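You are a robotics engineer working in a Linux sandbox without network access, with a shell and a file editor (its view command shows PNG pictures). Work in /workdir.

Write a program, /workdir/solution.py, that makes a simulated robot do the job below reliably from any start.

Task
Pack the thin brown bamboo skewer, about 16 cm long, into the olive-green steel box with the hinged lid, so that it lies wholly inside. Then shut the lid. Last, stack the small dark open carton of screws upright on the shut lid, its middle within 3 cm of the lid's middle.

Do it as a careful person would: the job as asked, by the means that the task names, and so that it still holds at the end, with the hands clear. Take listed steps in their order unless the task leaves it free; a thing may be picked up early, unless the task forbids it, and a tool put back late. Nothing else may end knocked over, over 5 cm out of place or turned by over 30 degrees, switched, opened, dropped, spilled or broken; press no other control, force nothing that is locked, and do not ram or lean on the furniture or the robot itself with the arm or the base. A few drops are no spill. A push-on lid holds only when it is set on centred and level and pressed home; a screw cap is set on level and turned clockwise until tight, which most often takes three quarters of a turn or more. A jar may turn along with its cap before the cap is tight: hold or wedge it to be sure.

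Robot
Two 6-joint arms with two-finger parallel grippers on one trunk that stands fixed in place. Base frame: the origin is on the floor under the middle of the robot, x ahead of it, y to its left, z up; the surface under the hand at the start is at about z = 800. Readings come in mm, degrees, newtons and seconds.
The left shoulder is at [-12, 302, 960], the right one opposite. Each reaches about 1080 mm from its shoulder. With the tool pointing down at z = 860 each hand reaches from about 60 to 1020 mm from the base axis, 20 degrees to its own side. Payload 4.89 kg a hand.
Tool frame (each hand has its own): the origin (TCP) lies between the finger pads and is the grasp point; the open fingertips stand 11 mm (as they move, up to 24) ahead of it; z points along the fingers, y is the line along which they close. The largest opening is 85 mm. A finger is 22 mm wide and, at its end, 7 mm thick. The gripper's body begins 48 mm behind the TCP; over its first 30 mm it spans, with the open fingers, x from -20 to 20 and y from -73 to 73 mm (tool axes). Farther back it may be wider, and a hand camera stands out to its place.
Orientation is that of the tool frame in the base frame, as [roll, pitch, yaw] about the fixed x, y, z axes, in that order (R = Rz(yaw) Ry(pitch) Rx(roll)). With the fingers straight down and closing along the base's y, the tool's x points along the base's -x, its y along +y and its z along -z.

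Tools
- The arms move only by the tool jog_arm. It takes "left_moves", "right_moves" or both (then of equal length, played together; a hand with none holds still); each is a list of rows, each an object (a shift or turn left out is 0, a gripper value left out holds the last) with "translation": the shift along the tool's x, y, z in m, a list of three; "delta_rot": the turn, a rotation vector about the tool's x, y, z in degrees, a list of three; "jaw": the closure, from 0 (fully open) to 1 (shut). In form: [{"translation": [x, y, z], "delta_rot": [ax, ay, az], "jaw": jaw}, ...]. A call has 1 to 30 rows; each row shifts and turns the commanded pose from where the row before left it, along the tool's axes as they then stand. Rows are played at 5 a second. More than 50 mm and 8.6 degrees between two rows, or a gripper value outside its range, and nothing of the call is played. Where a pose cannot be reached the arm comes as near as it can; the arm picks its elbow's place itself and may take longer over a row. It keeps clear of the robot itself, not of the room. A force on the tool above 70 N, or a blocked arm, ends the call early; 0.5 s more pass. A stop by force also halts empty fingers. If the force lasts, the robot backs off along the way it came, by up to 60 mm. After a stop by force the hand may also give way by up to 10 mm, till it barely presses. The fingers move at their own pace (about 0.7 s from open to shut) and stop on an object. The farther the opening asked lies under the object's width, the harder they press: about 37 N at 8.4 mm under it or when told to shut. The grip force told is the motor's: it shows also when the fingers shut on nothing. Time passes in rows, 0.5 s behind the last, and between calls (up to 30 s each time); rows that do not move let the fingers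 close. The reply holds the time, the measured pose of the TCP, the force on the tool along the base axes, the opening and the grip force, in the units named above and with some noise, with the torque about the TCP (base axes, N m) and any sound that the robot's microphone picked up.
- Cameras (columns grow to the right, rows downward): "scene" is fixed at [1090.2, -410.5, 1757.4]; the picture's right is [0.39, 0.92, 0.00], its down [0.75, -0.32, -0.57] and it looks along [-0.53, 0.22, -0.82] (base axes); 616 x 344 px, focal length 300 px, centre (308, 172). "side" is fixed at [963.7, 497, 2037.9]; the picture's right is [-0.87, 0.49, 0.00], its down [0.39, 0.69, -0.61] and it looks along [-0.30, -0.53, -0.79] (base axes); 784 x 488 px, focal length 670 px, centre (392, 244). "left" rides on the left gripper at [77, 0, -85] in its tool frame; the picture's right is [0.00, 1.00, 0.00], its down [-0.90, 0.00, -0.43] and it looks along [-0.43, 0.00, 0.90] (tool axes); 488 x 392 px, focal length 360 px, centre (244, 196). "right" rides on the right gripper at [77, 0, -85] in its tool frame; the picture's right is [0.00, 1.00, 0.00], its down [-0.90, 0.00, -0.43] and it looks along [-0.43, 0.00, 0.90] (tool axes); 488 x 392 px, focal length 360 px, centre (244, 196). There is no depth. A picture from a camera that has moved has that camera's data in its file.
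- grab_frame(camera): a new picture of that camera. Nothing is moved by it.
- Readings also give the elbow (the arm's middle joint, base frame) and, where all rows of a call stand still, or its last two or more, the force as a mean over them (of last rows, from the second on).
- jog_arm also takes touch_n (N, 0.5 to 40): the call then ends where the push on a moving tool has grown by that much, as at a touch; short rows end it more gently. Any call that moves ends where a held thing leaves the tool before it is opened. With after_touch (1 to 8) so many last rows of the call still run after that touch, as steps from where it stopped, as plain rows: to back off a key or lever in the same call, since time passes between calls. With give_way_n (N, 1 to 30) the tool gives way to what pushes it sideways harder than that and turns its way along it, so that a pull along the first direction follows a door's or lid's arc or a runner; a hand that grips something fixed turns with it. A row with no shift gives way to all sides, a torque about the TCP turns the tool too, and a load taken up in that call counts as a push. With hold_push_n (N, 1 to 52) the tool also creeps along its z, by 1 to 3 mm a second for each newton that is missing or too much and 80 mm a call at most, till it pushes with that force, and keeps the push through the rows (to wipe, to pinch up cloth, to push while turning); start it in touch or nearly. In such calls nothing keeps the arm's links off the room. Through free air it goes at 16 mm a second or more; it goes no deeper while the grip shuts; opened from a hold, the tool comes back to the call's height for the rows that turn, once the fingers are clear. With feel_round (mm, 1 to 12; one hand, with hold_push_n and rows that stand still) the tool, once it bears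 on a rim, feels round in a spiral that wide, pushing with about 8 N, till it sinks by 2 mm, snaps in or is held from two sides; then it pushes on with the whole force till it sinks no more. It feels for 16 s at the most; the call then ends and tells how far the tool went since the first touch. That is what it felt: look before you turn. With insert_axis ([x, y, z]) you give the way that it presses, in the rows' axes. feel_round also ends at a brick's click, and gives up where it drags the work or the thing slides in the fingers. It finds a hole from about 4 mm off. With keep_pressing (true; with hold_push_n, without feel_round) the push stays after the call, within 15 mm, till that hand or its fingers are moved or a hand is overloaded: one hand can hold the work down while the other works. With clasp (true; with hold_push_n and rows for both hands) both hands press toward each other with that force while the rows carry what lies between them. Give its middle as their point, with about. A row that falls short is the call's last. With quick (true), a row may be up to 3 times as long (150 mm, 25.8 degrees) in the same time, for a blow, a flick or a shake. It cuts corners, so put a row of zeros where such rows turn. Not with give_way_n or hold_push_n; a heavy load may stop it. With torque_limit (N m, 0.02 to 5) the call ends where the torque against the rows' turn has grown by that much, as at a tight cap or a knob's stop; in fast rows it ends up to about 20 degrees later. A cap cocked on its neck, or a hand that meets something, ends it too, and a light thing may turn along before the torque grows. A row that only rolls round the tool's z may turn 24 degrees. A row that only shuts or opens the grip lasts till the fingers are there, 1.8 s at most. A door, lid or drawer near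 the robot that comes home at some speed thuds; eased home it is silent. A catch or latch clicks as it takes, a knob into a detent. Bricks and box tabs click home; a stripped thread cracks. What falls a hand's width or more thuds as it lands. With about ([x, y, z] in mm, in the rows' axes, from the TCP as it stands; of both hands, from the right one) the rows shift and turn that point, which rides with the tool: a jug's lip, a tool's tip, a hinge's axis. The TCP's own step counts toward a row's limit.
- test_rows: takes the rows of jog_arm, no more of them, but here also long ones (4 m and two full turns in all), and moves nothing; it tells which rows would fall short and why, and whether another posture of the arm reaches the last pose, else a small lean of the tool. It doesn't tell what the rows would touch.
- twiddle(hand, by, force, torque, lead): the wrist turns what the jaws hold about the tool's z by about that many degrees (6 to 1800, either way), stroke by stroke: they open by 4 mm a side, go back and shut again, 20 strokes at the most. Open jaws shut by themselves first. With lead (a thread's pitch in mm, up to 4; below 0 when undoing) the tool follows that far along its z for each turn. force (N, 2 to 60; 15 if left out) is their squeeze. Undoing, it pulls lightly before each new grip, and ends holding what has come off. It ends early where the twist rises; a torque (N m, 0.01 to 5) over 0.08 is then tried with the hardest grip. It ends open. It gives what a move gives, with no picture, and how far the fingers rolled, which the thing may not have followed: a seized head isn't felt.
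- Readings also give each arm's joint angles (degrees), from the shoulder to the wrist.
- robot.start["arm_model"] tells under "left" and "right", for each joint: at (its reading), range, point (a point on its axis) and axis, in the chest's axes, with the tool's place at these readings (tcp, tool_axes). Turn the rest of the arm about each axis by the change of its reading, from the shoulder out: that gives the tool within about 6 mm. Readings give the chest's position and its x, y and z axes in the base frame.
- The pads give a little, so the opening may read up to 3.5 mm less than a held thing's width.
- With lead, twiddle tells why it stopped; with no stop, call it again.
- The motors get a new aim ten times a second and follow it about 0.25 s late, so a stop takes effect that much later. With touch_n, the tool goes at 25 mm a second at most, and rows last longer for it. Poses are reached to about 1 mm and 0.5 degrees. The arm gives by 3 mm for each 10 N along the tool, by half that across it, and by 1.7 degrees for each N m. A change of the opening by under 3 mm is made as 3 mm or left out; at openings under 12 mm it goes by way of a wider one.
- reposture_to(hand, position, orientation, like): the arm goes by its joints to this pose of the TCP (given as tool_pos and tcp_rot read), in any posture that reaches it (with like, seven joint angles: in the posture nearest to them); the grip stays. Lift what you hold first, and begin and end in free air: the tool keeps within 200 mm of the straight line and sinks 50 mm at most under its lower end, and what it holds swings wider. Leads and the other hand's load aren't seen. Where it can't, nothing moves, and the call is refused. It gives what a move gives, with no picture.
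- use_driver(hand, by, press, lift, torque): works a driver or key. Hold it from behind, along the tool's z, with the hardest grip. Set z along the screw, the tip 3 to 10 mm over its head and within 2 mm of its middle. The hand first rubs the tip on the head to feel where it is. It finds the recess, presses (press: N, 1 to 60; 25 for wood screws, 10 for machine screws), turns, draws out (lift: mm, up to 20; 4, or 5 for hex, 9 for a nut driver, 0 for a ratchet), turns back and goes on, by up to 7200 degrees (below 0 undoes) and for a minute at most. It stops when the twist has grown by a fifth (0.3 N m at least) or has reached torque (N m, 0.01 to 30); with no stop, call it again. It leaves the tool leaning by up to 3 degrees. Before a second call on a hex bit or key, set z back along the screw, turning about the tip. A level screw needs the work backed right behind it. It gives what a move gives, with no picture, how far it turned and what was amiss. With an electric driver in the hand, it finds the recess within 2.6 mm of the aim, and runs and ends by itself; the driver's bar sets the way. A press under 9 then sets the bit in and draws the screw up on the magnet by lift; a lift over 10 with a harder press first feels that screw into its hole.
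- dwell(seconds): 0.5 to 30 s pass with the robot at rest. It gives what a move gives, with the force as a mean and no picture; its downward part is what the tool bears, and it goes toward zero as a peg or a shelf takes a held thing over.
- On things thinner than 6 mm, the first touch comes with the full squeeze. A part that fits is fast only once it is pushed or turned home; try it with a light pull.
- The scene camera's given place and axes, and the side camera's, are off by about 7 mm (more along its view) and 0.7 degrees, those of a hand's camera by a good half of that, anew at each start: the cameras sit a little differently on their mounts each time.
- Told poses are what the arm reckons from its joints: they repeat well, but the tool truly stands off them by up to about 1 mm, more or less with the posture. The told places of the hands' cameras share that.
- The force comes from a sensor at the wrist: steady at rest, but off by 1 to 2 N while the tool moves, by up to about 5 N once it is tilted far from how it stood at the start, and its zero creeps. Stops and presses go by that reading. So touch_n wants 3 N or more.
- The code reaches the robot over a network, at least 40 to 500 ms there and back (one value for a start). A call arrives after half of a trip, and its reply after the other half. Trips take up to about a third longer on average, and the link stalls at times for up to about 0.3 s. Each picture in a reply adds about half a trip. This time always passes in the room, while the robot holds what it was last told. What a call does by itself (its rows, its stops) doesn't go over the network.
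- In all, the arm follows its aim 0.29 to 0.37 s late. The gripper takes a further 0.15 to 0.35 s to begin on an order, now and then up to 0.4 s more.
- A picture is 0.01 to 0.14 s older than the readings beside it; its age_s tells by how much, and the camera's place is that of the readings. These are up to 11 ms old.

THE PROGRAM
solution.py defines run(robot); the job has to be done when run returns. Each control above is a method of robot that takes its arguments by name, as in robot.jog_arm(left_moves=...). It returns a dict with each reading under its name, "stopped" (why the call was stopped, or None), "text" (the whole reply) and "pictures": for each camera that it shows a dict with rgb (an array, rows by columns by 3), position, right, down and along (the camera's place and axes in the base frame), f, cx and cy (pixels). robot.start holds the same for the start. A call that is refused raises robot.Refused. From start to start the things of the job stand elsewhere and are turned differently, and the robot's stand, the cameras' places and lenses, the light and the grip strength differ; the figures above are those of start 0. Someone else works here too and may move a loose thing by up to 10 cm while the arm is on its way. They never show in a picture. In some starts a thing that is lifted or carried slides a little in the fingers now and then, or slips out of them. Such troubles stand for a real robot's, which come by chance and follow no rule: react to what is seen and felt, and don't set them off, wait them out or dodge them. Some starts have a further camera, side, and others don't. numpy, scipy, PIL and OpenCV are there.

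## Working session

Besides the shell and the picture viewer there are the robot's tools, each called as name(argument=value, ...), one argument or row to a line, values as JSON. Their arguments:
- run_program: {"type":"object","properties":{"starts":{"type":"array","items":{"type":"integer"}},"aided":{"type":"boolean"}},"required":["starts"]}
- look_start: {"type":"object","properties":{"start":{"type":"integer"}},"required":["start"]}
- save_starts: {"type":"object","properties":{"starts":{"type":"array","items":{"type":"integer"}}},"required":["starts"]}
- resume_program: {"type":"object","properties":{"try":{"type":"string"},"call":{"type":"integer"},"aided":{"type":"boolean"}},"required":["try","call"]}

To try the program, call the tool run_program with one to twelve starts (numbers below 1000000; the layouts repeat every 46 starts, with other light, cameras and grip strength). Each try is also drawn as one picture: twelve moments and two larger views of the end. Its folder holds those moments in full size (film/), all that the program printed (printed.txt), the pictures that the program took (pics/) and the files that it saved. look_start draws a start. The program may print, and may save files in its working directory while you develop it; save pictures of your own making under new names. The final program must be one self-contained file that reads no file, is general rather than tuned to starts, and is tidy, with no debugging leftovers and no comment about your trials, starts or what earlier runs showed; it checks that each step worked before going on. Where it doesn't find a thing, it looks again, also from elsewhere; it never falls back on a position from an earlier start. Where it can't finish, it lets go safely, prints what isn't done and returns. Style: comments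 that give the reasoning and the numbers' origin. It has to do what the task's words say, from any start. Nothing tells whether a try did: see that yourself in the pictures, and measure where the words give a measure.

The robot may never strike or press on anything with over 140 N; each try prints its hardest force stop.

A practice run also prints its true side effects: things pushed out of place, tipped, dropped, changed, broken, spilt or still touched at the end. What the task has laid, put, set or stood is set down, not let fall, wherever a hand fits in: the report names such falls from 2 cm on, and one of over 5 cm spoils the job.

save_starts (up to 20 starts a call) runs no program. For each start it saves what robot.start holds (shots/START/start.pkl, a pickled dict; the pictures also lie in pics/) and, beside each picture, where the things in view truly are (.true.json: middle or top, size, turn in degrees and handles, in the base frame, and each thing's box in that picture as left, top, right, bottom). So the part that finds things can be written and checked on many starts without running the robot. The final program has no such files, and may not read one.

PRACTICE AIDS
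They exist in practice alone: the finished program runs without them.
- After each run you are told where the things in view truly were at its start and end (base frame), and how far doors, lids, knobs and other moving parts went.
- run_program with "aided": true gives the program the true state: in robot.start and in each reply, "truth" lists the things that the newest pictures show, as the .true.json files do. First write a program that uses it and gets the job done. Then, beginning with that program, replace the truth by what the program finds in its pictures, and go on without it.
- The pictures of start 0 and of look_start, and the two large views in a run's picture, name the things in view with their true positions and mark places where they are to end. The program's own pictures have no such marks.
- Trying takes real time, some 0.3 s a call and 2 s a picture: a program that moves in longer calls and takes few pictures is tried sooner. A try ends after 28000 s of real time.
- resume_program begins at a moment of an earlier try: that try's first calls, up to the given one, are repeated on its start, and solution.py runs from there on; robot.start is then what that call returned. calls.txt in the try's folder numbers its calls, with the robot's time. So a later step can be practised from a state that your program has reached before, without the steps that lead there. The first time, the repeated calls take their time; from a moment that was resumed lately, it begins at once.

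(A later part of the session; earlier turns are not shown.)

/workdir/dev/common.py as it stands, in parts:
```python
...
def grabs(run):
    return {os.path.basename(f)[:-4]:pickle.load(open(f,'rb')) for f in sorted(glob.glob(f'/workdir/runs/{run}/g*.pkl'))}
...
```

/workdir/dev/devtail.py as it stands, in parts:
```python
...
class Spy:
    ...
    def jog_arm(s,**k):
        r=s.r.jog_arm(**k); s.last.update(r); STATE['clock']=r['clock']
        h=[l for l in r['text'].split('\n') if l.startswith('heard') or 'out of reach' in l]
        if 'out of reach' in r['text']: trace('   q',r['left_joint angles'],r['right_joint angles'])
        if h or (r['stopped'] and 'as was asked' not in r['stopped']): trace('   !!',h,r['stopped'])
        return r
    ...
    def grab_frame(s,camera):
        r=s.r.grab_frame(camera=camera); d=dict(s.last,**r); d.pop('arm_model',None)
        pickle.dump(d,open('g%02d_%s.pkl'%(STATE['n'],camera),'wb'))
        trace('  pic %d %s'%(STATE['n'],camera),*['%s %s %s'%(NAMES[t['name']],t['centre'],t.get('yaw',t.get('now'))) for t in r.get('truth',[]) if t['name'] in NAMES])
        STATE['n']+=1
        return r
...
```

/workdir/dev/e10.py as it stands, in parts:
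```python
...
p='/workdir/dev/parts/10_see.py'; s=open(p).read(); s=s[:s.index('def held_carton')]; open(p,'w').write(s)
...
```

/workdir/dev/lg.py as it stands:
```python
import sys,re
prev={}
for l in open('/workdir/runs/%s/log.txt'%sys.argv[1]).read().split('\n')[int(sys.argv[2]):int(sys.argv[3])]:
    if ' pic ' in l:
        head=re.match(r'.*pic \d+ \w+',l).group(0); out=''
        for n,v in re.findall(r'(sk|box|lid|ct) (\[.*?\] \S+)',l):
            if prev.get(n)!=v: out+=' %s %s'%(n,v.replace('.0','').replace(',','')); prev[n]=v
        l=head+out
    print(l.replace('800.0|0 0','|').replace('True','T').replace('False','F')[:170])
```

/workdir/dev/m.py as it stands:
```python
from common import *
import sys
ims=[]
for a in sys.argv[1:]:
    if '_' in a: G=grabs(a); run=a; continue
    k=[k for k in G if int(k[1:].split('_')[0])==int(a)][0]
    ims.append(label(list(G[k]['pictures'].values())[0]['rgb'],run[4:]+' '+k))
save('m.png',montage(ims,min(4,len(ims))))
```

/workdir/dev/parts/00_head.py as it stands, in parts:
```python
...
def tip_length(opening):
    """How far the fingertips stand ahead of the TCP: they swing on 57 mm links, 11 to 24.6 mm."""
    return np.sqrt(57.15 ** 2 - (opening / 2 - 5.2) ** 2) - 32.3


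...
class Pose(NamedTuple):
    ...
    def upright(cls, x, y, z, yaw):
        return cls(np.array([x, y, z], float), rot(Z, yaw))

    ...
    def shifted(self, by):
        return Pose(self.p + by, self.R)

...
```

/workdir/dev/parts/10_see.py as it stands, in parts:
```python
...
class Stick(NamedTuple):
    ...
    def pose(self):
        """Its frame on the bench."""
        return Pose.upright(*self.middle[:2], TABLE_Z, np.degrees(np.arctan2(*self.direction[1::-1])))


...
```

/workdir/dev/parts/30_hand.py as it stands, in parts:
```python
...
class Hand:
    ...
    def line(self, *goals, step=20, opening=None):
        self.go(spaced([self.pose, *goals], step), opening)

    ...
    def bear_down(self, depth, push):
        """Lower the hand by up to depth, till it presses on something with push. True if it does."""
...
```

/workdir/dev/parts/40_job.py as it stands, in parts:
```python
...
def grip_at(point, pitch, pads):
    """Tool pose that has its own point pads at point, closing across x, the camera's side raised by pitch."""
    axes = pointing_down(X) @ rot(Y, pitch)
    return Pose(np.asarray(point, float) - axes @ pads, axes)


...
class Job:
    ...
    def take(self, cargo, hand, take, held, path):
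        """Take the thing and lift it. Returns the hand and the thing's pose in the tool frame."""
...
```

```bash
cd /workdir/dev; python3 sm.py 019 | cut -c1-260; python3 lg.py 019_start21 0 70; python3 lg.py 019_start25 0 16; python3 lg.py 017_start25 0 14
```

```text
019_start13 sk [0. 0.] ct [ 1. 17.] d=19 z=917 pics 13   box 0.99 last 0.97 142.0 cpu 4.25
019_start15 sk [-4.  0.] ct [ 2. 16.] d=18 z=917 pics 15   box 0.93 last 0.97 153.9 cpu 5.11
      22.4    !! [] stopped in row 1 (left hand): the arm was blocked (upper arm on something outside); the commanded pose is now the measured one
019_start21 sk [0. 0.] ct [-2. 18.] d=20 z=917 pics 31 relay nudge box 0.79 last 0.97 357.6 cpu 12.60
      35.9    !! [] stopped in row 5 (left hand): the held thing left the tool; the commanded pose is now the measured one
      235.1    !! [] stopped in row 6 (left hand): the held thing left the tool; the commanded pose is now the measured one
      273.9    !! [heard: thud] None
019_start25 sk [51. 22.] ct [-326.  -10.] d=339 z=826 pics 148   box 0.8 last 9 781.5 cpu 30.39
      49.3    !! [heard: thud] stopped in row 4 (right hand): the held thing left the tool; the commanded pose is now the measured one
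019_start3 sk [-4.  2.] ct [ 2. 19.] d=21 z=917 pics 16 relay  box 0.95 last 0.97 187.0 cpu 5.58
019_start33 sk [3. 1.] ct [ 0. 16.] d=19 z=917 pics 13   box 0.9 last 0.94 155.8 cpu 4.50
019_start38 sk [-1.  0.] ct [ 1. 19.] d=22 z=917 pics 13   box 0.94 last 1.0 174.9 cpu 4.47
019_start6 sk [-4.  0.] ct [ 0. 16.] d=18 z=917 pics 16 relay  box 0.91 last 0.97 219.0 cpu 5.49
6.3   pic 0 left sk [946 -34 802] -51 box [569 176 842] 88 lid [486 179 949] 105 ct [515 -263 826] -90
6.3 box (570.6 175.1 | 87.9) 1.00 105.00
9.8   pic 1 left
9.8 sticks [[(953.8 -38.7 | -50.5) 143 [T T]]]
12.7   pic 2 left
12.7 relay (640.0 -80.0 | 60.0)
12.7 take left (915.3 8.0 826.4|180 -18 -50.5) (-60.5 0.0 26.4|180 -18 0.0)
24.4   pic 3 left
24.4 last [[(941.3 -27.5 | -50.6) 133.00 [T F]]]
33.1 width 4.10
35.9    !! [] stopped in row 5 (left hand): the held thing left the tool; the commanded pose is now the measured one
46.8   pic 4 left sk [947 -33 802] -50
46.8 box (567.4 174.9 | 88.1) 1.00 105.00
52.1   pic 5 left
52.1 sticks [[(952.7 -37.0 | -50.4) 146 [T T]]]
56.2   pic 6 left
56.2 relay (600.0 -80.0 | 0.0)
56.2 take left (914.2 9.6 826.4|180 -18 -50.4) (-60.5 0.0 26.4|180 -18 0.0)
64.7   pic 7 left
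64.7 last [[(941.0 -25.7 | -50.5) 130.00 [T F]]]
73.5 width 4.10
87.5 touch (660.3 -79.6 826.2|-180 -18 179.6) (660.5 -80.0 826.4|180 -18 180.0)
96.5   pic 8 left sk [601 -80 802] -180
96.5 sticks [[(598.2 -78.1 | 0.0) 146 [T T]]]
96.5 take left (666.2 -78.1 824.8|180 0 0.0) (68.0 0.0 24.8|180 0 0.0)
110.9   pic 9 left
110.9 last [[(605.1 -79.4 | 0.0) 138.00 [F T]]]
119.3 width 0.00
131.5   pic 10 left sk [605 -144 802] -176
131.5 box (570.4 176.4 | 88.0) 0.98 105.00
137.7   pic 11 left
137.7 sticks [[(599.6 -145.9 | 4.3) 148 [T T]] [(543.0 -245.8 | 85.3) 53 [F T]]]
137.7 take left (667.5 -140.8 824.8|180 0 4.3) (68.0 0.0 24.8|180 0 0.0)
145.3   pic 12 left
145.3 last [[(607.9 -143.5 | 4.1) 140.00 [F T]]]
154.1 width 4.10
161.8   pic 13 left sk [571 208 1042] -92
161.8 refit (567.8 173.8 | 87.7) 0.98 105.00
168.6 touch (571.7 241.8 829.4|180 0 87.5) (570.5 241.7 828.8|180 0 87.7)
183.8   pic 14 left sk [569 176 806] -92
183.8 sticks [[(568.0 177.2 | 87.5) 154 [T T]]]
185.5   pic 15 left
185.5 box (568.4 176.8 | 87.9) 1.00 105.00
185.5 swing left [1 30 0 0]
194.3   pic 16 left
194.3 refit (569.2 175.7 | 88.0) 1.00 105.00
194.3    test every row is in reach
199.6 width 8.00 [ 3.3 -0.3  3.2]
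212.1 swung (610.6 174.2 929.8|-179 0 87.8) (608.8 174.8 932.5|-180 0 87.9) [-2.1  2.2  2.7]
217.1   pic 17 left sk [570 176 806] -93 box [571 176 842] 88 lid [573 176 890] -0
217.1 box (569.2 174.5 | 87.9) 1.00 0.00
221.5   pic 18 left
221.5 carton (512.9 -264.5 | 90.2) 0.96
221.5 take left (512.9 -264.5 830.0|180 0 90.2) (0.0 0.0 30.0|180 0 0.0)
224.8   pic 19 left
224.8 last (513.8 -264.7 | 90.2) 1.00
232.1 width 72.00
235.1    !! [] stopped in row 6 (left hand): the held thing left the tool; the commanded pose is now the measured one
240.8   pic 20 left ct [517 -263 826] -91
240.8 box (570.7 175.7 | 88.0) 1.00 0.00
244.9   pic 21 left
244.9 carton (516.1 -262.3 | 89.9) 0.96
244.9 take left (516.1 -262.3 830.0|180 0 -90.1) (0.0 0.0 30.0|180 0 0.0)
248.1   pic 22 left
248.1 last (516.0 -262.7 | -90.1) 1.00
255.3 width 72.00
273.9    !! [heard: thud] None
274.8   pic 23 left sk [569 176 806] -93 box [569 175 842] 88 lid [571 175 890] -0 ct [552 209 917] 93
274.8 box (569.2 176.4 | 87.9) 0.79 0.00
281.0   pic 24 left
5.1   pic 0 left sk [896 -134 802] -51 box [508 37 842] 87 lid [425 41 949] 105 ct [501 -289 826] -90
5.1 box (507.4 36.0 | 87.3) 0.99 105.00
8.7   pic 1 left
8.7 sticks [[(898.1 -137.9 | -50.5) 145 [T T]]]
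8.7 take right (941.4 -190.5 824.8|180 0 -50.5) (68.0 0.0 24.8|180 0 0.0)
25.2   pic 2 right
25.2 last [[(900.3 -138.2 | -50.5) 139.00 [F T]]]
35.2 width 4.10
47.6   pic 3 right sk [509 64 1041] 87
47.6 refit (503.6 35.2 | 86.7) 0.79 105.00
49.3    !! [heard: thud] stopped in row 4 (right hand): the held thing left the tool; the commanded pose is now the measured one
52.9   pic 4 right sk [489 89 849] -55
52.9 box (506.9 35.4 | 87.4) 1.00 105.00
58.4   pic 5 right
58.4 sticks [[(477.9 100.0 | -52.1) 157 [F T]]]
63.8   pic 6 right
5.1   pic 0 left sk [896 -134 802] -51 box [508 37 842] 87 lid [425 41 949] 105 ct [501 -289 826] -90
5.1 box (507.8 36.9 | 87.6) 0.97 105.00
8.7   pic 1 left
8.7 sticks [[(897.8 -138.0 | -50.6) 145 [T T]]]
8.7 take right (934.0 -182.0 824.8|180 0 -50.6) (57.0 0.0 24.8|180 0 0.0)
22.0   pic 2 right
22.0 last [[(897.1 -134.5 | -50.5) 149.00 [F T]]]
30.9 width 4.10
43.1   pic 3 right sk [511 78 1042] 87
43.1 refit (503.3 34.7 | 86.5) 0.86 105.00
54.1 touch (506.2 91.9 831.9|-180 -0 86.5) (506.8 91.6 828.8|180 0 86.5)
63.4   pic 4 right sk [503 36 806] 87 box [507 37 842] 88 lid [424 40 949] 105
63.4 sticks [[(499.1 39.3 | 86.7) 153 [T T]]]
65.0   pic 5 right
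```

View /workdir/runs/019_start21/film.png

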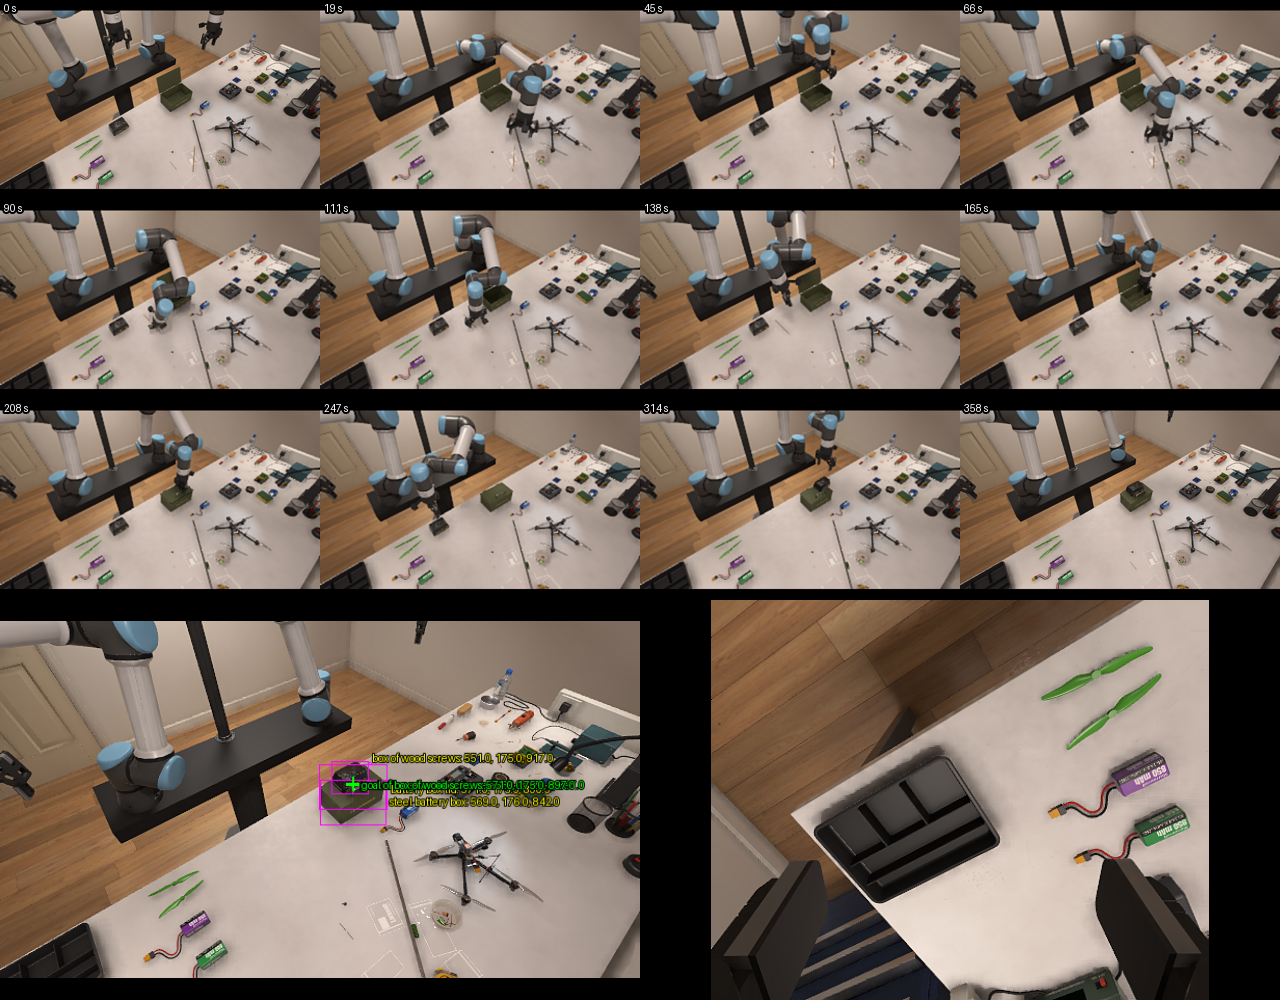

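```bash
cd /workdir/dev; grep -n "" ../runs/019_start21/calls.txt | sed -n 100,128p | cut -c1-220; echo; sed -n 1,26p ../runs/019_start25/calls.txt | cut -c1-200; python3 lg.py 019_start21 70 100; python3 m.py 019_start25 2 3 4 5
```

```text
100:100 226.9 s jog_arm
101:101 230.0 s jog_arm
102:102 232.1 s jog_arm
103:103 233.4 s jog_arm
104:104 235.1 s jog_arm
105:105 237.2 s jog_arm
106:106 240.8 s jog_arm
107:107 240.8 s grab_frame
108:108 244.9 s jog_arm
109:109 244.9 s grab_frame
110:110 246.7 s jog_arm
111:111 248.1 s jog_arm
112:112 248.1 s grab_frame
113:113 250.1 s jog_arm
114:114 253.2 s jog_arm
115:115 255.3 s jog_arm
116:116 256.6 s jog_arm
117:117 259.1 s jog_arm
118:118 265.1 s jog_arm
119:119 267.1 s jog_arm
120:120 273.9 s jog_arm
121:121 274.8 s jog_arm
122:122 274.9 s grab_frame
123:123 281.0 s jog_arm
124:124 281.0 s grab_frame
125:125 287.6 s jog_arm
126:126 287.6 s grab_frame
127:127 292.8 s jog_arm
128:128 294.6 s jog_arm

1 3.1 s jog_arm
2 5.1 s jog_arm
3 5.2 s grab_frame
4 8.7 s jog_arm
5 8.8 s grab_frame
6 14.6 s jog_arm
7 20.0 s jog_arm
8 25.2 s jog_arm
9 25.3 s grab_frame
10 26.6 s jog_arm
11 28.5 s jog_arm
12 31.9 s jog_arm
13 32.9 s jog_arm
14 33.9 s jog_arm
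15 35.2 s jog_arm
16 36.8 s jog_arm
17 39.6 s jog_arm
18 46.4 s jog_arm
19 47.6 s jog_arm
20 47.7 s grab_frame
21 49.3 s jog_arm
22 52.9 s jog_arm
23 53.0 s grab_frame
24 58.4 s jog_arm
25 58.5 s grab_frame
26 63.8 s jog_arm
281.0 carton (553.2 208.5 891.0|0 0 93.7) 0.96
281.0 refit (568.7 174.7 | 88.2) 1.00 0.00
287.6   pic 25 left sk [569 176 806] -93 box [569 175 842] 88 lid [571 175 890] -0 ct [552 209 917] 93
287.6 nudge left (558.7 122.7 929.0|-180 0 -176.3) (555.2 177.6 929.0|-180 0 -176.3)
311.2   pic 26 left box [569 176 842] 88 ct [548 245 917] 94
311.2 carton (547.3 245.5 891.0|0 0 94.3) 1.00
311.2 refit (566.5 175.9 | 88.5) 0.50 0.00
311.2 take left (547.3 245.5 921.0|180 0 94.3) (0.0 0.0 30.0|180 0 0.0)
315.5   pic 27 left
315.5 last (548.4 245.3 891.0|0 0 94.4) 0.97
322.9 width 72.00
327.9   pic 28 left ct [553 209 1017] 88
327.9 refit (568.1 175.1 | 87.8) 1.00 0.00
335.2 touch (551.2 174.9 920.8|-180 -0 87.5) (551.2 175.7 921.0|180 0 87.8)
347.7   pic 29 left ct [551 175 917] 87
347.7 carton (551.6 177.0 891.0|0 0 87.5) 0.96
347.7 refit (567.7 177.4 | 88.1) 1.00 0.00
353.1   pic 30 left
357.6 cpu 12.60
```

View /workdir/out/m.png

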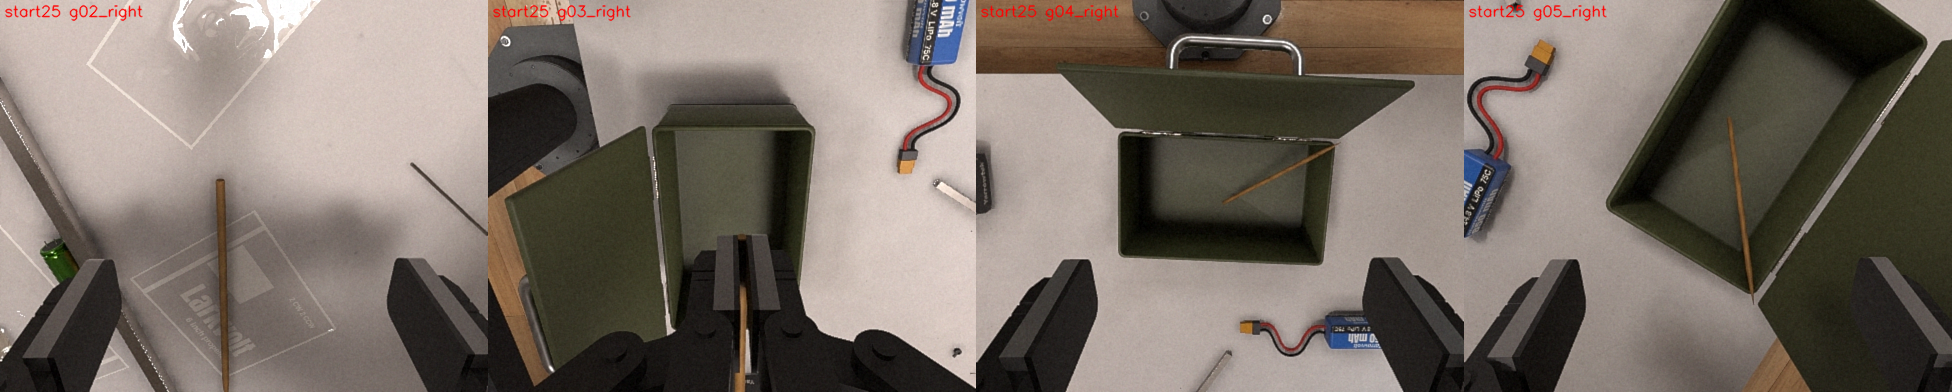

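```bash
cd /workdir/dev; cat > slides.py <<'E'
import sys,glob,re,os
for d in sorted(sum((glob.glob('/workdir/runs/%s*'%a) for a in sys.argv[1:]),[]),key=lambda d:(int(d.split('start')[1]),d)):
    if not os.path.exists(d+'/log.txt'): continue
    out=[];t0=None;what=''
    for l in open(d+'/log.txt'):
        w=l.split()
        if len(w)<2: continue
        if w[1]=='width':
            t0=float(w[0]); x=float(w[2]); what='S' if 1<x<6 else 'C' if x>50 else 'H' if x>1 else '0'
            if what=='0': out.append('miss')
        if w[1]=='touch':
            m=re.findall(r'\(([-\d.]+) ([-\d.]+) ([-\d.]+)\|',l)
            out.append('%s%+.1f(%.0fs)'%(what,float(m[0][2])-float(m[1][2]),float(w[0])-t0))
        if '!!' in l and ('left the tool' in l or 'thud' in l): out.append('%s-OUT%s@%.1f'%(what,'thud'*('thud' in l),float(w[0])-t0))
        elif '!!' in l: out.append('['+l.split('hand): ')[-1][:45].strip()+']')
    print(os.path.basename(d),' '.join(out))
E
python3 slides.py 01
```

```text
014_start0 S+0.4(21s) C+0.1(15s)
014_start1 S+0.8(20s) C+0.4(16s)
013_start3 S+0.1(22s) S+0.8(23s) C+0.7(22s)
019_start3 S+0.2(15s) S+1.0(23s) C+0.4(17s)
013_start4 S+0.5(27s) C-0.2(20s)
010_start5 
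014_start5 S+1.1(20s)
015_start5 S+1.0(20s) C+0.0(19s)
014_start6 S-0.3(18s) [the force on the tool passed its limit at 88] miss S+1.8(18s) miss miss miss
015_start6 S-0.4(24s) S+1.2(23s) C+0.7(21s)
019_start6 S-0.2(23s) S+0.3(20s) C+1.2(19s)
014_start7 S-OUT@3.8 S+3.2(21s) [149.0    !! [left hand out of reach, approach]
015_start7 S+0.6(24s) S-OUT@4.0 S+1.4(20s) C+0.7(15s)
016_start7 S+0.8(24s) S+1.6(14s) C+7.0(16s)
014_start9 S+0.6(17s)
014_start10 S+0.1(17s) S+1.1(16s) H-OUTthud@13.7
015_start10 S+0.4(16s) S+0.8(19s) C-0.1(20s)
016_start11 S+0.4(21s) C+0.1(21s)
016_start13 S+1.7(24s) C+0.6(23s)
019_start13 S+1.9(20s) C-0.2(18s)
016_start14 S+0.8(17s) C+6.0(22s)
015_start15 S+0.0(23s) S+0.8(19s) C+1.5(17s)
019_start15 [the arm was blocked (upper arm on something o] S+1.8(31s) C+0.2(16s)
011_start16 
016_start17 S+1.2(22s) C+5.7(26s)
016_start18 S+0.5(17s) C+0.6(18s)
016_start19 S+1.7(28s) C+7.1(18s)
013_start20 S-OUTthud@10.5 S-0.2(17s) C+5.2(17s)
017_start21 S-0.3(15s) miss S-OUT@2.8 S+0.8(17s) C-0.1(17s)
019_start21 S-OUT@2.8 S-0.2(14s) miss S+0.6(14s) C-OUT@3.0 C-OUTthud@18.6 C-0.2(12s)
017_start22 S+0.9(19s) C-0.2(18s)
017_start23 S-OUT@3.3 S-OUTthud@8.9 S+0.6(24s) C+12.9(22s)
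017_start24 S+0.2(24s) C+12.6(20s)
017_start25 S+3.1(23s) C+6.9(17s)
019_start25 S-OUTthud@14.1
011_start26 
017_start26 S+1.3(24s) C-0.2(17s)
017_start27 S-1.4(21s) S+2.0(18s) C+0.3(18s)
014_start28 S+1.2(26s) [185.7    !! [right hand out of reach, approac] [187.2    !! [right hand out of reach, approac] [188.2    !! [right hand out of reach, approac]
015_start28 S+1.1(25s) C+5.4(16s)
017_start29 S+1.0(22s) C+4.2(26s)
017_start30 S+0.9(26s) C-0.1(26s)
017_start31 S+0.3(19s) C-OUT@3.0 C+0.1(14s)
018_start32 S+0.9(21s) C+0.0(20s)
018_start33 S+2.3(22s) C+0.1(18s)
019_start33 S+1.4(19s) C+0.1(20s)
018_start34 S+0.7(17s) C+4.0(19s)
018_start35 S+0.4(20s) C+0.3(16s)
018_start36 S+0.7(16s) C+4.3(15s)
018_start37 S+1.2(20s) C-0.2(16s)
018_start38 S+0.5(24s) C+5.7(20s)
019_start38 S+1.0(19s) C+5.6(20s)
018_start39 S+0.7(20s) C+0.3(38s)
015_start40 S+0.6(20s) C+0.0(18s)
016_start40 S+0.8(22s) C+0.1(21s)
018_start41 S-OUT@3.2 S-OUTthud@8.3 C-0.5(18s)
018_start42 S+0.0(16s) miss S+0.6(25s) C-0.2(20s)
013_start43 S+5.5(28s) C+0.4(22s)
015_start44 S-OUT@19.9 S+1.0(22s) C+0.8(18s)
018_start45 S+0.5(21s) C+0.3(22s)
```

```bash
cd /workdir; cat > solution.py <<'E'
import pickle
def run(robot):
    s=robot.start
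    for side in ('left','right'):
        print(side,[s.get(side+'_'+k) for k in ('tool_pos','tcp_rot','grip_width','grasp_force','force','wrist_torque')])
    side='left' if s['left_grip_width']<80 else 'right'
    r=robot.grab_frame(camera=side)
    for t in r.get('truth',[]):
        if t['name'] in('long bamboo skewer','box of wood screws'): print(t)
    r=robot.grab_frame(camera='scene')
E
cd dev; python3 - <<'E'
from common import *
for run in ('019_start25','017_start25'):
    g=grabs(run)
    k=[k for k in g if k.startswith('g03')][0]; d=g[k]
    print(d['right_tool_pos'],d['right_tcp_rot'],d['right_grip_width'],d['right_grasp_force'],[t for t in d['truth'] if 'skewer' in t['name']])
E
```

```text
[511.8, 131.9, 1062.7] [179.8, 0.0, 87.3] 4.1 23.6 [{'name': 'long bamboo skewer', 'centre': [509.0, 64.0, 1041.0], 'size': [154.0, 4.0, 4.0], 'yaw': 87.0, 'tilt': 3, 'foot_top_z': [1039.0, 1044.0]}]
[513.6, 134.4, 1062.8] [179.9, 0.2, 87.4] 4.1 23.9 [{'name': 'long bamboo skewer', 'centre': [511.0, 78.0, 1042.0], 'size': [154.0, 4.0, 4.0], 'yaw': 87.0, 'tilt': 0, 'foot_top_z': [1040.0, 1044.0]}]
```

resume_program(
  try="019_start21",
  call=118,
  aided=true,
)

```text
start 21: the program ran to its end; ended at 265 s after 2 calls; force stops 0; side effects: screw box is still touched; picture: runs/020_start21/film.png
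truly, at the start (base frame, mm): long bamboo skewer middle [946.0, -34.0, 802.0], turned -51.0 degrees; steel battery box middle [569.0, 176.0, 842.0], turned 88.0 degrees; battery box lid middle [486.0, 179.0, 949.0], turned to 105.0 degrees (shut 0.0, open 105.0); box of wood screws middle [515.0, -263.0, 826.0], turned -90.0 degrees; arming switch middle [729.0, 520.0, 840.0], slid to 0.0 (shut 0.0, open 10.0); pitch stick middle [773.0, 517.0, 851.0], turned to 0.0 degrees (shut -26.0, open 26.0); flight battery middle [735.0, 300.0, 814.0], turned -90.0 degrees; radio power switch middle [777.0, 565.0, 840.0], slid to 0.0 (shut 0.0, open 10.0); beeper switch middle [729.0, 610.0, 840.0], slid to 0.0 (shut 0.0, open 10.0); throttle stick middle [764.0, 603.0, 849.0], turned to -26.0 degrees (shut -26.0, open 26.0); radio transmitter middle [769.0, 560.0, 818.0], turned -90.0 degrees; red lead of the blue battery middle [746.0, 224.0, 804.0]; black lead of the blue battery middle [756.0, 225.0, 803.0]
truly, at the end (base frame, mm): long bamboo skewer middle [570.0, 176.0, 806.0], turned -93.0 degrees; steel battery box middle [571.0, 176.0, 842.0], turned 88.0 degrees; battery box lid middle [573.0, 176.0, 890.0], turned to -0.0 degrees (shut 0.0, open 105.0); box of wood screws middle [556.0, 211.0, 1001.0], turned 88.0 degrees; blue battery plug middle [735.0, 171.0, 804.0], turned 0.0 degrees; flight battery middle [735.0, 300.0, 814.0], turned -90.0 degrees; red lead of the blue battery middle [746.0, 224.0, 804.0]; black lead of the blue battery middle [756.0, 225.0, 803.0]; front left propeller middle [909.0, 207.0, 835.0], turned -90.0 degrees; front left motor middle [909.0, 207.0, 827.0], turned to -0.0 degrees (shut 0.0, open 360.0); flight camera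 middle [918.0, 307.0, 842.0], turned to 17.0 degrees (shut 0.0, open 50.0)
truly, parts that move: battery box lid turns from 0 (shut) to 105 (open) degrees: 105 at the start, -0 to 105 on the way, -0 at the end; arming switch slides from 0 (shut) to 10 (open) mm: 0 at the start, 0 to 0 on the way, 0 at the end; pitch stick turns from -26 (shut) to 26 (open) degrees: 0 at the start, 0 to 0 on the way, 0 at the end; radio power switch slides from 0 (shut) to 10 (open) mm: 0 at the start, 0 to 0 on the way, 0 at the end; beeper switch slides from 0 (shut) to 10 (open) mm: 0 at the start, 0 to 0 on the way, 0 at the end; throttle stick turns from -26 (shut) to 26 (open) degrees: -26 at the start, -26 to -26 on the way, -26 at the end; front left motor turns from 0 (shut) to 360 (open) degrees: -0 at the start, -0 to -0 on the way, -0 at the end; rear left motor turns from 0 (shut) to 360 (open) degrees: 0 at the start, 0 to 0 on the way, 0 at the end
left [[556.2, 210.3, 1021.5], [179.6, 0.0, 87.9], 66.8, 24.7, [0.7, -0.7, -5.5], [0.1, 0.08, 0.01]]
right [[400.4, -619.8, 1229.8], [-179.9, -0.1, 149.1], 85.3, 0.0, [-0.4, 0.6, 0.1], [-0.1, -0.02, 0.02]]
{'name': 'long bamboo skewer', 'centre': [570.0, 176.0, 806.0], 'size': [154.0, 4.0, 4.0], 'yaw': -93.0, 'tilt': 161, 'foot_top_z': [803.0, 809.0]}
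{'name': 'box of wood screws', 'centre': [556.0, 211.0, 1001.0], 'size': [112.0, 72.0, 52.0], 'yaw': 88.0, 'tilt': 0, 'foot_top_z': [975.0, 1027.0]}
```

```bash
cd /workdir; cat > solution.py <<'E'
import numpy as np
from scipy.spatial.transform import Rotation
def run(robot):
    s=robot.start
    side='left' if s['left_grip_width']<80 else 'right'
    for k in range(14):
        r=robot.jog_arm(**{side+'_moves':[{'translation':[0,0,0.008]}]})
        g=robot.grab_frame(camera=side)
        R=Rotation.from_euler('xyz',r[side+'_tcp_rot'],degrees=True).as_matrix()
        for t in g.get('truth',[]):
            if t['name']=='long bamboo skewer':
                print(r['clock'],r[side+'_grip_width'],r[side+'_grasp_force'],((np.array(t['centre'])-r[side+'_tool_pos'])@R).round(1),t['tilt'],np.round(np.array(t['foot_top_z'])-r[side+'_tool_pos'][2],1),r['stopped'])
        if r['stopped']: break
E
grep -n grab runs/017_start25/calls.txt | head -5
```

```text
3:3 5.2 s grab_frame
5:5 8.8 s grab_frame
9:9 22.1 s grab_frame
20:20 43.2 s grab_frame
30:30 63.5 s grab_frame
```

resume_program(
  try="019_start25",
  call=20,
  aided=true,
)

```text
start 25: the program ran to its end; ended at 52 s after 8 calls; force stops 0; side effects: skewer was dropped, not set down; long bamboo skewer was let fall 21 cm into its place; picture: runs/021_start25/film.png
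truly, at the start (base frame, mm): long bamboo skewer middle [896.0, -134.0, 802.0], turned -51.0 degrees; steel battery box middle [508.0, 37.0, 842.0], turned 87.0 degrees; battery box lid middle [425.0, 41.0, 949.0], turned to 105.0 degrees (shut 0.0, open 105.0); box of wood screws middle [501.0, -289.0, 826.0], turned -90.0 degrees
truly, at the end (base frame, mm): long bamboo skewer middle [510.0, 15.0, 806.0], turned 127.0 degrees; steel battery box middle [508.0, 37.0, 842.0], turned 87.0 degrees; battery box lid middle [425.0, 41.0, 949.0], turned to 105.0 degrees (shut 0.0, open 105.0); box of wood screws middle [501.0, -289.0, 826.0], turned -90.0 degrees; flight battery middle [685.0, 200.0, 814.0], turned -90.0 degrees; blue battery plug middle [685.0, 71.0, 804.0], turned 0.0 degrees; red lead of the blue battery middle [696.0, 124.0, 804.0]; black lead of the blue battery middle [706.0, 125.0, 803.0]; arming switch middle [679.0, 420.0, 840.0], slid to 0.0 (shut 0.0, open 10.0); front left propeller middle [859.0, 107.0, 835.0], turned -90.0 degrees; front left motor middle [859.0, 107.0, 827.0], turned to -0.0 degrees (shut 0.0, open 360.0); flight camera middle [868.0, 207.0, 842.0], turned to 17.0 degrees (shut 0.0, open 50.0); radio power switch middle [727.0, 465.0, 840.0], slid to 0.0 (shut 0.0, open 10.0); radio transmitter middle [719.0, 460.0, 818.0], turned -90.0 degrees
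truly, parts that move: battery box lid turns from 0 (shut) to 105 (open) degrees: 105 at the start, 105 to 105 on the way, 105 at the end; front left motor turns from 0 (shut) to 360 (open) degrees: -0 at the start, -0 to -0 on the way, -0 at the end; tape lock slides from 0 (shut) to 5 (open) mm: 0 at the start, 0 to 0 on the way, 0 at the end; arming switch slides from 0 (shut) to 10 (open) mm: 0 at the start, 0 to 0 on the way, 0 at the end; flight camera turns from 0 (shut) to 50 (open) degrees: 17 at the start, 17 to 17 on the way, 17 at the end; radio power switch slides from 0 (shut) to 10 (open) mm: 0 at the start, 0 to 0 on the way, 0 at the end
48.8 4.1 23.2 [-68.2   0.3  21.9] 3 [-23.9 -18.9] None
49.9 4.1 23.5 [-68.2   0.3  21.7] 3 [-23.7 -18.7] None
51.1 4.1 23.4 [-68.1   0.3  21.8] 3 [-23.8 -18.8] None
52.3 0.0 22.0 [-117.     2.9  224.8] 79 [-226.8 -221.8] stopped in row 1 (right hand): the held thing left the tool; the commanded pose is now the measured one
```

resume_program(
  try="017_start25",
  call=20,
  aided=true,
)

```text
start 25: the program ran to its end; ended at 59 s after 28 calls; force stops 0; side effects: skewer is still touched; picture: runs/022_start25/film.png
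truly, at the start (base frame, mm): long bamboo skewer middle [896.0, -134.0, 802.0], turned -51.0 degrees; steel battery box middle [508.0, 37.0, 842.0], turned 87.0 degrees; battery box lid middle [425.0, 41.0, 949.0], turned to 105.0 degrees (shut 0.0, open 105.0); box of wood screws middle [501.0, -289.0, 826.0], turned -90.0 degrees
truly, at the end (base frame, mm): long bamboo skewer middle [512.0, 78.0, 929.0], turned 87.0 degrees; steel battery box middle [508.0, 37.0, 842.0], turned 87.0 degrees; battery box lid middle [425.0, 41.0, 949.0], turned to 105.0 degrees (shut 0.0, open 105.0); box of wood screws middle [501.0, -289.0, 826.0], turned -90.0 degrees; flight battery middle [685.0, 200.0, 814.0], turned -90.0 degrees; blue battery plug middle [685.0, 71.0, 804.0], turned 0.0 degrees; red lead of the blue battery middle [696.0, 124.0, 804.0]; black lead of the blue battery middle [706.0, 125.0, 803.0]; arming switch middle [679.0, 420.0, 840.0], slid to 0.0 (shut 0.0, open 10.0); front left propeller middle [859.0, 107.0, 835.0], turned -90.0 degrees; front left motor middle [859.0, 107.0, 827.0], turned to -0.0 degrees (shut 0.0, open 360.0); flight camera middle [868.0, 207.0, 842.0], turned to 17.0 degrees (shut 0.0, open 50.0); radio transmitter middle [719.0, 460.0, 818.0], turned -90.0 degrees; radio power switch middle [727.0, 465.0, 840.0], slid to 0.0 (shut 0.0, open 10.0); beeper switch middle [679.0, 510.0, 840.0], slid to 0.0 (shut 0.0, open 10.0); throttle stick middle [714.0, 503.0, 849.0], turned to -26.0 degrees (shut -26.0, open 26.0)
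truly, parts that move: battery box lid turns from 0 (shut) to 105 (open) degrees: 105 at the start, 105 to 105 on the way, 105 at the end; front left motor turns from 0 (shut) to 360 (open) degrees: -0 at the start, -0 to -0 on the way, -0 at the end; tape lock slides from 0 (shut) to 5 (open) mm: 0 at the start, 0 to 0 on the way, 0 at the end; arming switch slides from 0 (shut) to 10 (open) mm: 0 at the start, 0 to 0 on the way, 0 at the end; flight camera turns from 0 (shut) to 50 (open) degrees: 17 at the start, 17 to 17 on the way, 17 at the end; radio power switch slides from 0 (shut) to 10 (open) mm: 0 at the start, 0 to 0 on the way, 0 at the end; beeper switch slides from 0 (shut) to 10 (open) mm: 0 at the start, 0 to 0 on the way, 0 at the end; throttle stick turns from -26 (shut) to 26 (open) degrees: -26 at the start, -26 to -26 on the way, -26 at the end
44.2 4.1 24.2 [-56.4   0.1  21.2] 0 [-23. -19.] None
45.3 4.1 23.7 [-56.2   0.3  21.9] 1 [-24.7 -18.7] None
46.4 4.1 23.2 [-56.3   0.2  22.3] 1 [-25.1 -19.1] None
47.5 4.1 23.6 [-56.2   0.3  21.8] 1 [-24.6 -18.6] None
48.7 4.1 23.7 [-56.4   0.4  22.2] 1 [-25. -19.] None
49.8 4.1 22.9 [-56.2   0.2  22. ] 1 [-24.8 -18.8] None
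51.1 4.1 23.3 [-56.3   0.2  21.9] 1 [-24.7 -18.7] None
52.2 4.1 24.1 [-56.3   0.2  22.4] 1 [-25.2 -19.2] None
53.3 4.1 23.7 [-56.5   0.2  21.9] 1 [-24.7 -18.7] None
54.4 4.1 23.8 [-56.3   0.3  22.1] 1 [-24.9 -18.9] None
55.6 4.1 23.7 [-56.6   0.6  21.6] 1 [-25.4 -18.4] None
56.7 4.1 23.4 [-56.5   1.   21.9] 1 [-25.7 -18.7] None
57.8 4.1 23.6 [-56.5   0.7  21.9] 1 [-24.7 -18.7] None
58.9 4.1 23.5 [-56.5   1.   22.1] 1 [-24.9 -18.9] None
```

```bash
cd /workdir/dev; cat > exp_tail.py <<'E'

def trace(*a): pass
def run(robot):
    job=Job(robot); hand=job.hands[0]
    def tr(r): return [t for t in r.get('truth',[]) if t['name']=='long bamboo skewer']
    job.box=Pose.upright(*BOXP)
    sk=Pose.upright(*SKP)
    for along in ALONGS:
        grip=grip_at((along,0,2),0,(0,0,tip_length(4)-2)); take=sk@grip
        hand.line(take.shifted(30*Z),opening=18)
        hand.bear_down(40,2.0); z0=hand.pose.p[2]; hand.grip(0)
        print('along',along,'width',hand.opening,'z',z0,hand.pose.p[2],hand.force)
        out=[]; base=hand.pose.shifted(LIFT*Z)
        try:
            hand.line(base,step=10)
            for k in range(N):
                hand.line(base.shifted(60*Z),base,step=20)
                g=robot.grab_frame(camera='right')
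                for t in tr(g):
                    out.append('%.1f/%d'%(t['foot_top_z'][0]-hand.pose.p[2],t['foot_top_z'][1]-t['foot_top_z'][0]))
            hand.bear_down(LIFT+10,1); hand.grip(18)
        except Setback as e: out.append('DROP')
        print(' '.join(out))
        hand.line(take.shifted(70*Z),opening=85)
        t=tr(robot.grab_frame(camera='right'))
        if not t: break
        yaw=t[0]['yaw']; yaw=(yaw-SKP[3]+90)%180-90+SKP[3]
        sk=Pose.upright(*t[0]['centre'][:2],800,yaw); print(sk.p,yaw)
E
cat > mkexp.py <<'E'
import glob,sys
src=''.join(open(f).read() for f in sorted(glob.glob('/workdir/dev/parts/*.py')))
open('/workdir/solution.py','w').write(src+'\n'+sys.argv[2]+'\n'+open(sys.argv[1]).read())
E
python3 mkexp.py exp_tail.py "BOXP=(508,37,800,87);SKP=(896,-134,800,-51);ALONGS=(68,57,68,57);LIFT=40;N=14"
```

```text
(no output)
```

resume_program(
  try="019_start25",
  call=9,
  aided=true,
)

```text
start 25: the program crashed; ended at 25 s after 0 calls; force stops 0; side effects: none; picture: runs/023_start25/film.png
truly, at the start (base frame, mm): long bamboo skewer middle [896.0, -134.0, 802.0], turned -51.0 degrees; steel battery box middle [508.0, 37.0, 842.0], turned 87.0 degrees; battery box lid middle [425.0, 41.0, 949.0], turned to 105.0 degrees (shut 0.0, open 105.0); box of wood screws middle [501.0, -289.0, 826.0], turned -90.0 degrees
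truly, at the end (base frame, mm): long bamboo skewer middle [896.0, -134.0, 802.0], turned -51.0 degrees; steel battery box middle [508.0, 37.0, 842.0], turned 87.0 degrees; battery box lid middle [425.0, 41.0, 949.0], turned to 105.0 degrees (shut 0.0, open 105.0); box of wood screws middle [501.0, -289.0, 826.0], turned -90.0 degrees; printed propeller bag middle [893.0, -141.0, 800.0], its own corners [[947.0, -120.0, 800.0], [863.0, -92.0, 800.0], [839.0, -163.0, 800.0], [923.0, -191.0, 800.0]], 100% lying open; long zip bag middle [987.0, -247.0, 801.0], its own corners [[1011.0, -296.0, 808.0], [1015.0, -198.0, 800.0], [963.0, -196.0, 800.0], [959.0, -296.0, 801.0]], 100% lying open; green capacitor middle [972.0, -110.0, 806.0], turned 146.0 degrees; steel pushrod middle [856.0, -252.0, 801.0], turned 180.0 degrees; long aluminium tube middle [908.0, -80.0, 804.0], turned 146.0 degrees; printed servo horn middle [797.0, -206.0, 803.0], turned 180.0 degrees; tape lock middle [1071.0, -143.0, 817.0], slid to 0.0 (shut 0.0, open 5.0); large zip bag middle [992.0, -63.0, 800.0], its own corners [[912.0, -64.0, 800.0], [1045.0, -123.0, 800.0], [1072.0, -62.0, 800.0], [939.0, -4.0, 801.0]], 100% lying open; sleeved lead end middle [1038.0, -292.0, 803.0], turned 177.0 degrees; thin red power lead middle [969.0, -342.0, 802.0]; tape measure middle [1097.0, -158.0, 816.0], turned -151.0 degrees; wired capacitor middle [1011.0, -33.0, 825.0], turned -176.0 degrees
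truly, parts that move: battery box lid turns from 0 (shut) to 105 (open) degrees: 105 at the start, 105 to 105 on the way, 105 at the end; front left motor turns from 0 (shut) to 360 (open) degrees: -0 at the start, -0 to -0 on the way, -0 at the end; tape lock slides from 0 (shut) to 5 (open) mm: 0 at the start, 0 to 0 on the way, 0 at the end
Traceback (most recent call last):
  File "solution.py", line 1383, in run
    job=Job(robot); hand=job.hands[0]
  File "solution.py", line 819, in __init__
    self.hands = [Hand(robot, side) for side in ("right", "left")]
                  ~~~~^^^^^^^^^^^^^
  File "solution.py", line 677, in __init__
    self.start_view = self.view_of(robot.start)
                      ~~~~~~~~~~~~^^^^^^^^^^^^^
  File "solution.py", line 691, in view_of
    picture = reply["pictures"][self.side]
              ~~~~~~~~~~~~~~~~~^^^^^^^^^^^
KeyError: 'left'
```

```bash
cd /workdir/dev; sed -i 's/job=Job(robot); hand=job.hands\[0\]/hand=Hand(robot,"right")/; /job.box=/d' exp_tail.py; python3 mkexp.py exp_tail.py "BOXP=(508,37,800,87);SKP=(896,-134,800,-51);ALONGS=(68,57,68,57);LIFT=40;N=14"
cat > bag.py <<'E'
import sys,glob,os
from common import *
for d in sorted(sum((glob.glob('/workdir/runs/%s*'%a) for a in sys.argv[1:]),[])):
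    run=os.path.basename(d); B=[]
    for k,g in grabs(run).items():
        B+=[x for x in g.get('truth',[]) if 'propeller bag' in x['name']]
    if B: print(run,len(B),np.round(np.array(B[-1]['corners'])-B[0]['corners']).astype(int)[:,:2].tolist())
E
python3 bag.py 019
```

```text
019_start13 5 [[0, 0], [1, 1], [1, 0], [0, 0]]
019_start15 6 [[0, 0], [0, 0], [0, 0], [0, 0]]
019_start21 9 [[0, 0], [0, 0], [1, 0], [0, 0]]
019_start25 46 [[3, 6], [2, 2], [5, 1], [6, 5]]
019_start3 5 [[0, 0], [0, 0], [0, 0], [0, 0]]
019_start33 5 [[0, -1], [0, 0], [0, 0], [0, 0]]
019_start38 3 [[0, 0], [0, 0], [0, 0], [0, 0]]
019_start6 7 [[-1, 1], [0, 0], [0, 0], [0, 0]]
```

resume_program(
  try="019_start25",
  call=9,
  aided=true,
)

```text
start 25: the program crashed; ended at 58 s after 23 calls; force stops 0; side effects: skewer was dropped, not set down; long bamboo skewer was let fall 9 cm into its place; picture: runs/024_start25/film.png
truly, at the start (base frame, mm): long bamboo skewer middle [896.0, -134.0, 802.0], turned -51.0 degrees; steel battery box middle [508.0, 37.0, 842.0], turned 87.0 degrees; battery box lid middle [425.0, 41.0, 949.0], turned to 105.0 degrees (shut 0.0, open 105.0); box of wood screws middle [501.0, -289.0, 826.0], turned -90.0 degrees
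truly, at the end (base frame, mm): long bamboo skewer middle [910.0, -141.0, 802.0], turned -45.0 degrees; steel battery box middle [508.0, 37.0, 842.0], turned 87.0 degrees; battery box lid middle [425.0, 41.0, 949.0], turned to 105.0 degrees (shut 0.0, open 105.0); box of wood screws middle [501.0, -289.0, 826.0], turned -90.0 degrees; printed propeller bag middle [903.0, -145.0, 803.0], its own corners [[950.0, -127.0, 820.0], [870.0, -98.0, 800.0], [853.0, -171.0, 800.0], [937.0, -181.0, 800.0]], 93% lying open; green capacitor middle [972.0, -110.0, 806.0], turned 146.0 degrees; long zip bag middle [987.0, -247.0, 800.0], its own corners [[1011.0, -298.0, 802.0], [1015.0, -198.0, 800.0], [963.0, -196.0, 800.0], [959.0, -296.0, 800.0]], 100% lying open; long aluminium tube middle [908.0, -80.0, 804.0], turned 146.0 degrees; steel pushrod middle [856.0, -252.0, 801.0], turned 180.0 degrees; tape lock middle [1071.0, -143.0, 817.0], slid to 0.0 (shut 0.0, open 5.0); large zip bag middle [992.0, -63.0, 800.0], its own corners [[912.0, -64.0, 800.0], [1045.0, -123.0, 800.0], [1072.0, -62.0, 800.0], [939.0, -4.0, 801.0]], 100% lying open; printed servo horn middle [797.0, -206.0, 803.0], turned 180.0 degrees; tape measure middle [1097.0, -158.0, 816.0], turned -151.0 degrees; wired capacitor middle [1011.0, -33.0, 825.0], turned -176.0 degrees; wire offcut middle [978.0, -21.0, 803.0], turned 28.0 degrees; clear scrap cup middle [998.0, -18.0, 817.0], turned -90.0 degrees
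truly, parts that move: battery box lid turns from 0 (shut) to 105 (open) degrees: 105 at the start, 105 to 105 on the way, 105 at the end; tape lock slides from 0 (shut) to 5 (open) mm: 0 at the start, 0 to 0 on the way, 0 at the end
along 68 width 4.1 z 823.8 823.7 [ 0.  -0.4  3.1]
DROP
[ 895. -135.  800.] -51.0
along 57 width 4.1 z 824.1 823.9 [-0.8 -0.2  2.6]
-24.7/15 -25.7/15 -25.4/15 DROP
[ 910. -141.  800.] -45.0
Traceback (most recent call last):
  File "solution.py", line 1388, in run
    hand.line(take.shifted(30*Z),opening=18)
    ~~~~~~~~~^^^^^^^^^^^^^^^^^^^^^^^^^^^^^^^
  File "solution.py", line 735, in line
    self.go(spaced([self.pose, *goals], step), opening)
    ~~~~~~~^^^^^^^^^^^^^^^^^^^^^^^^^^^^^^^^^^^^^^^^^^^^
  File "solution.py", line 732, in go
    raise Setback(f"the {self.side} arm fell short of its goal ({stopped or 'out of reach'})")
<run_path>.Setback: the right arm fell short of its goal (out of reach)
```

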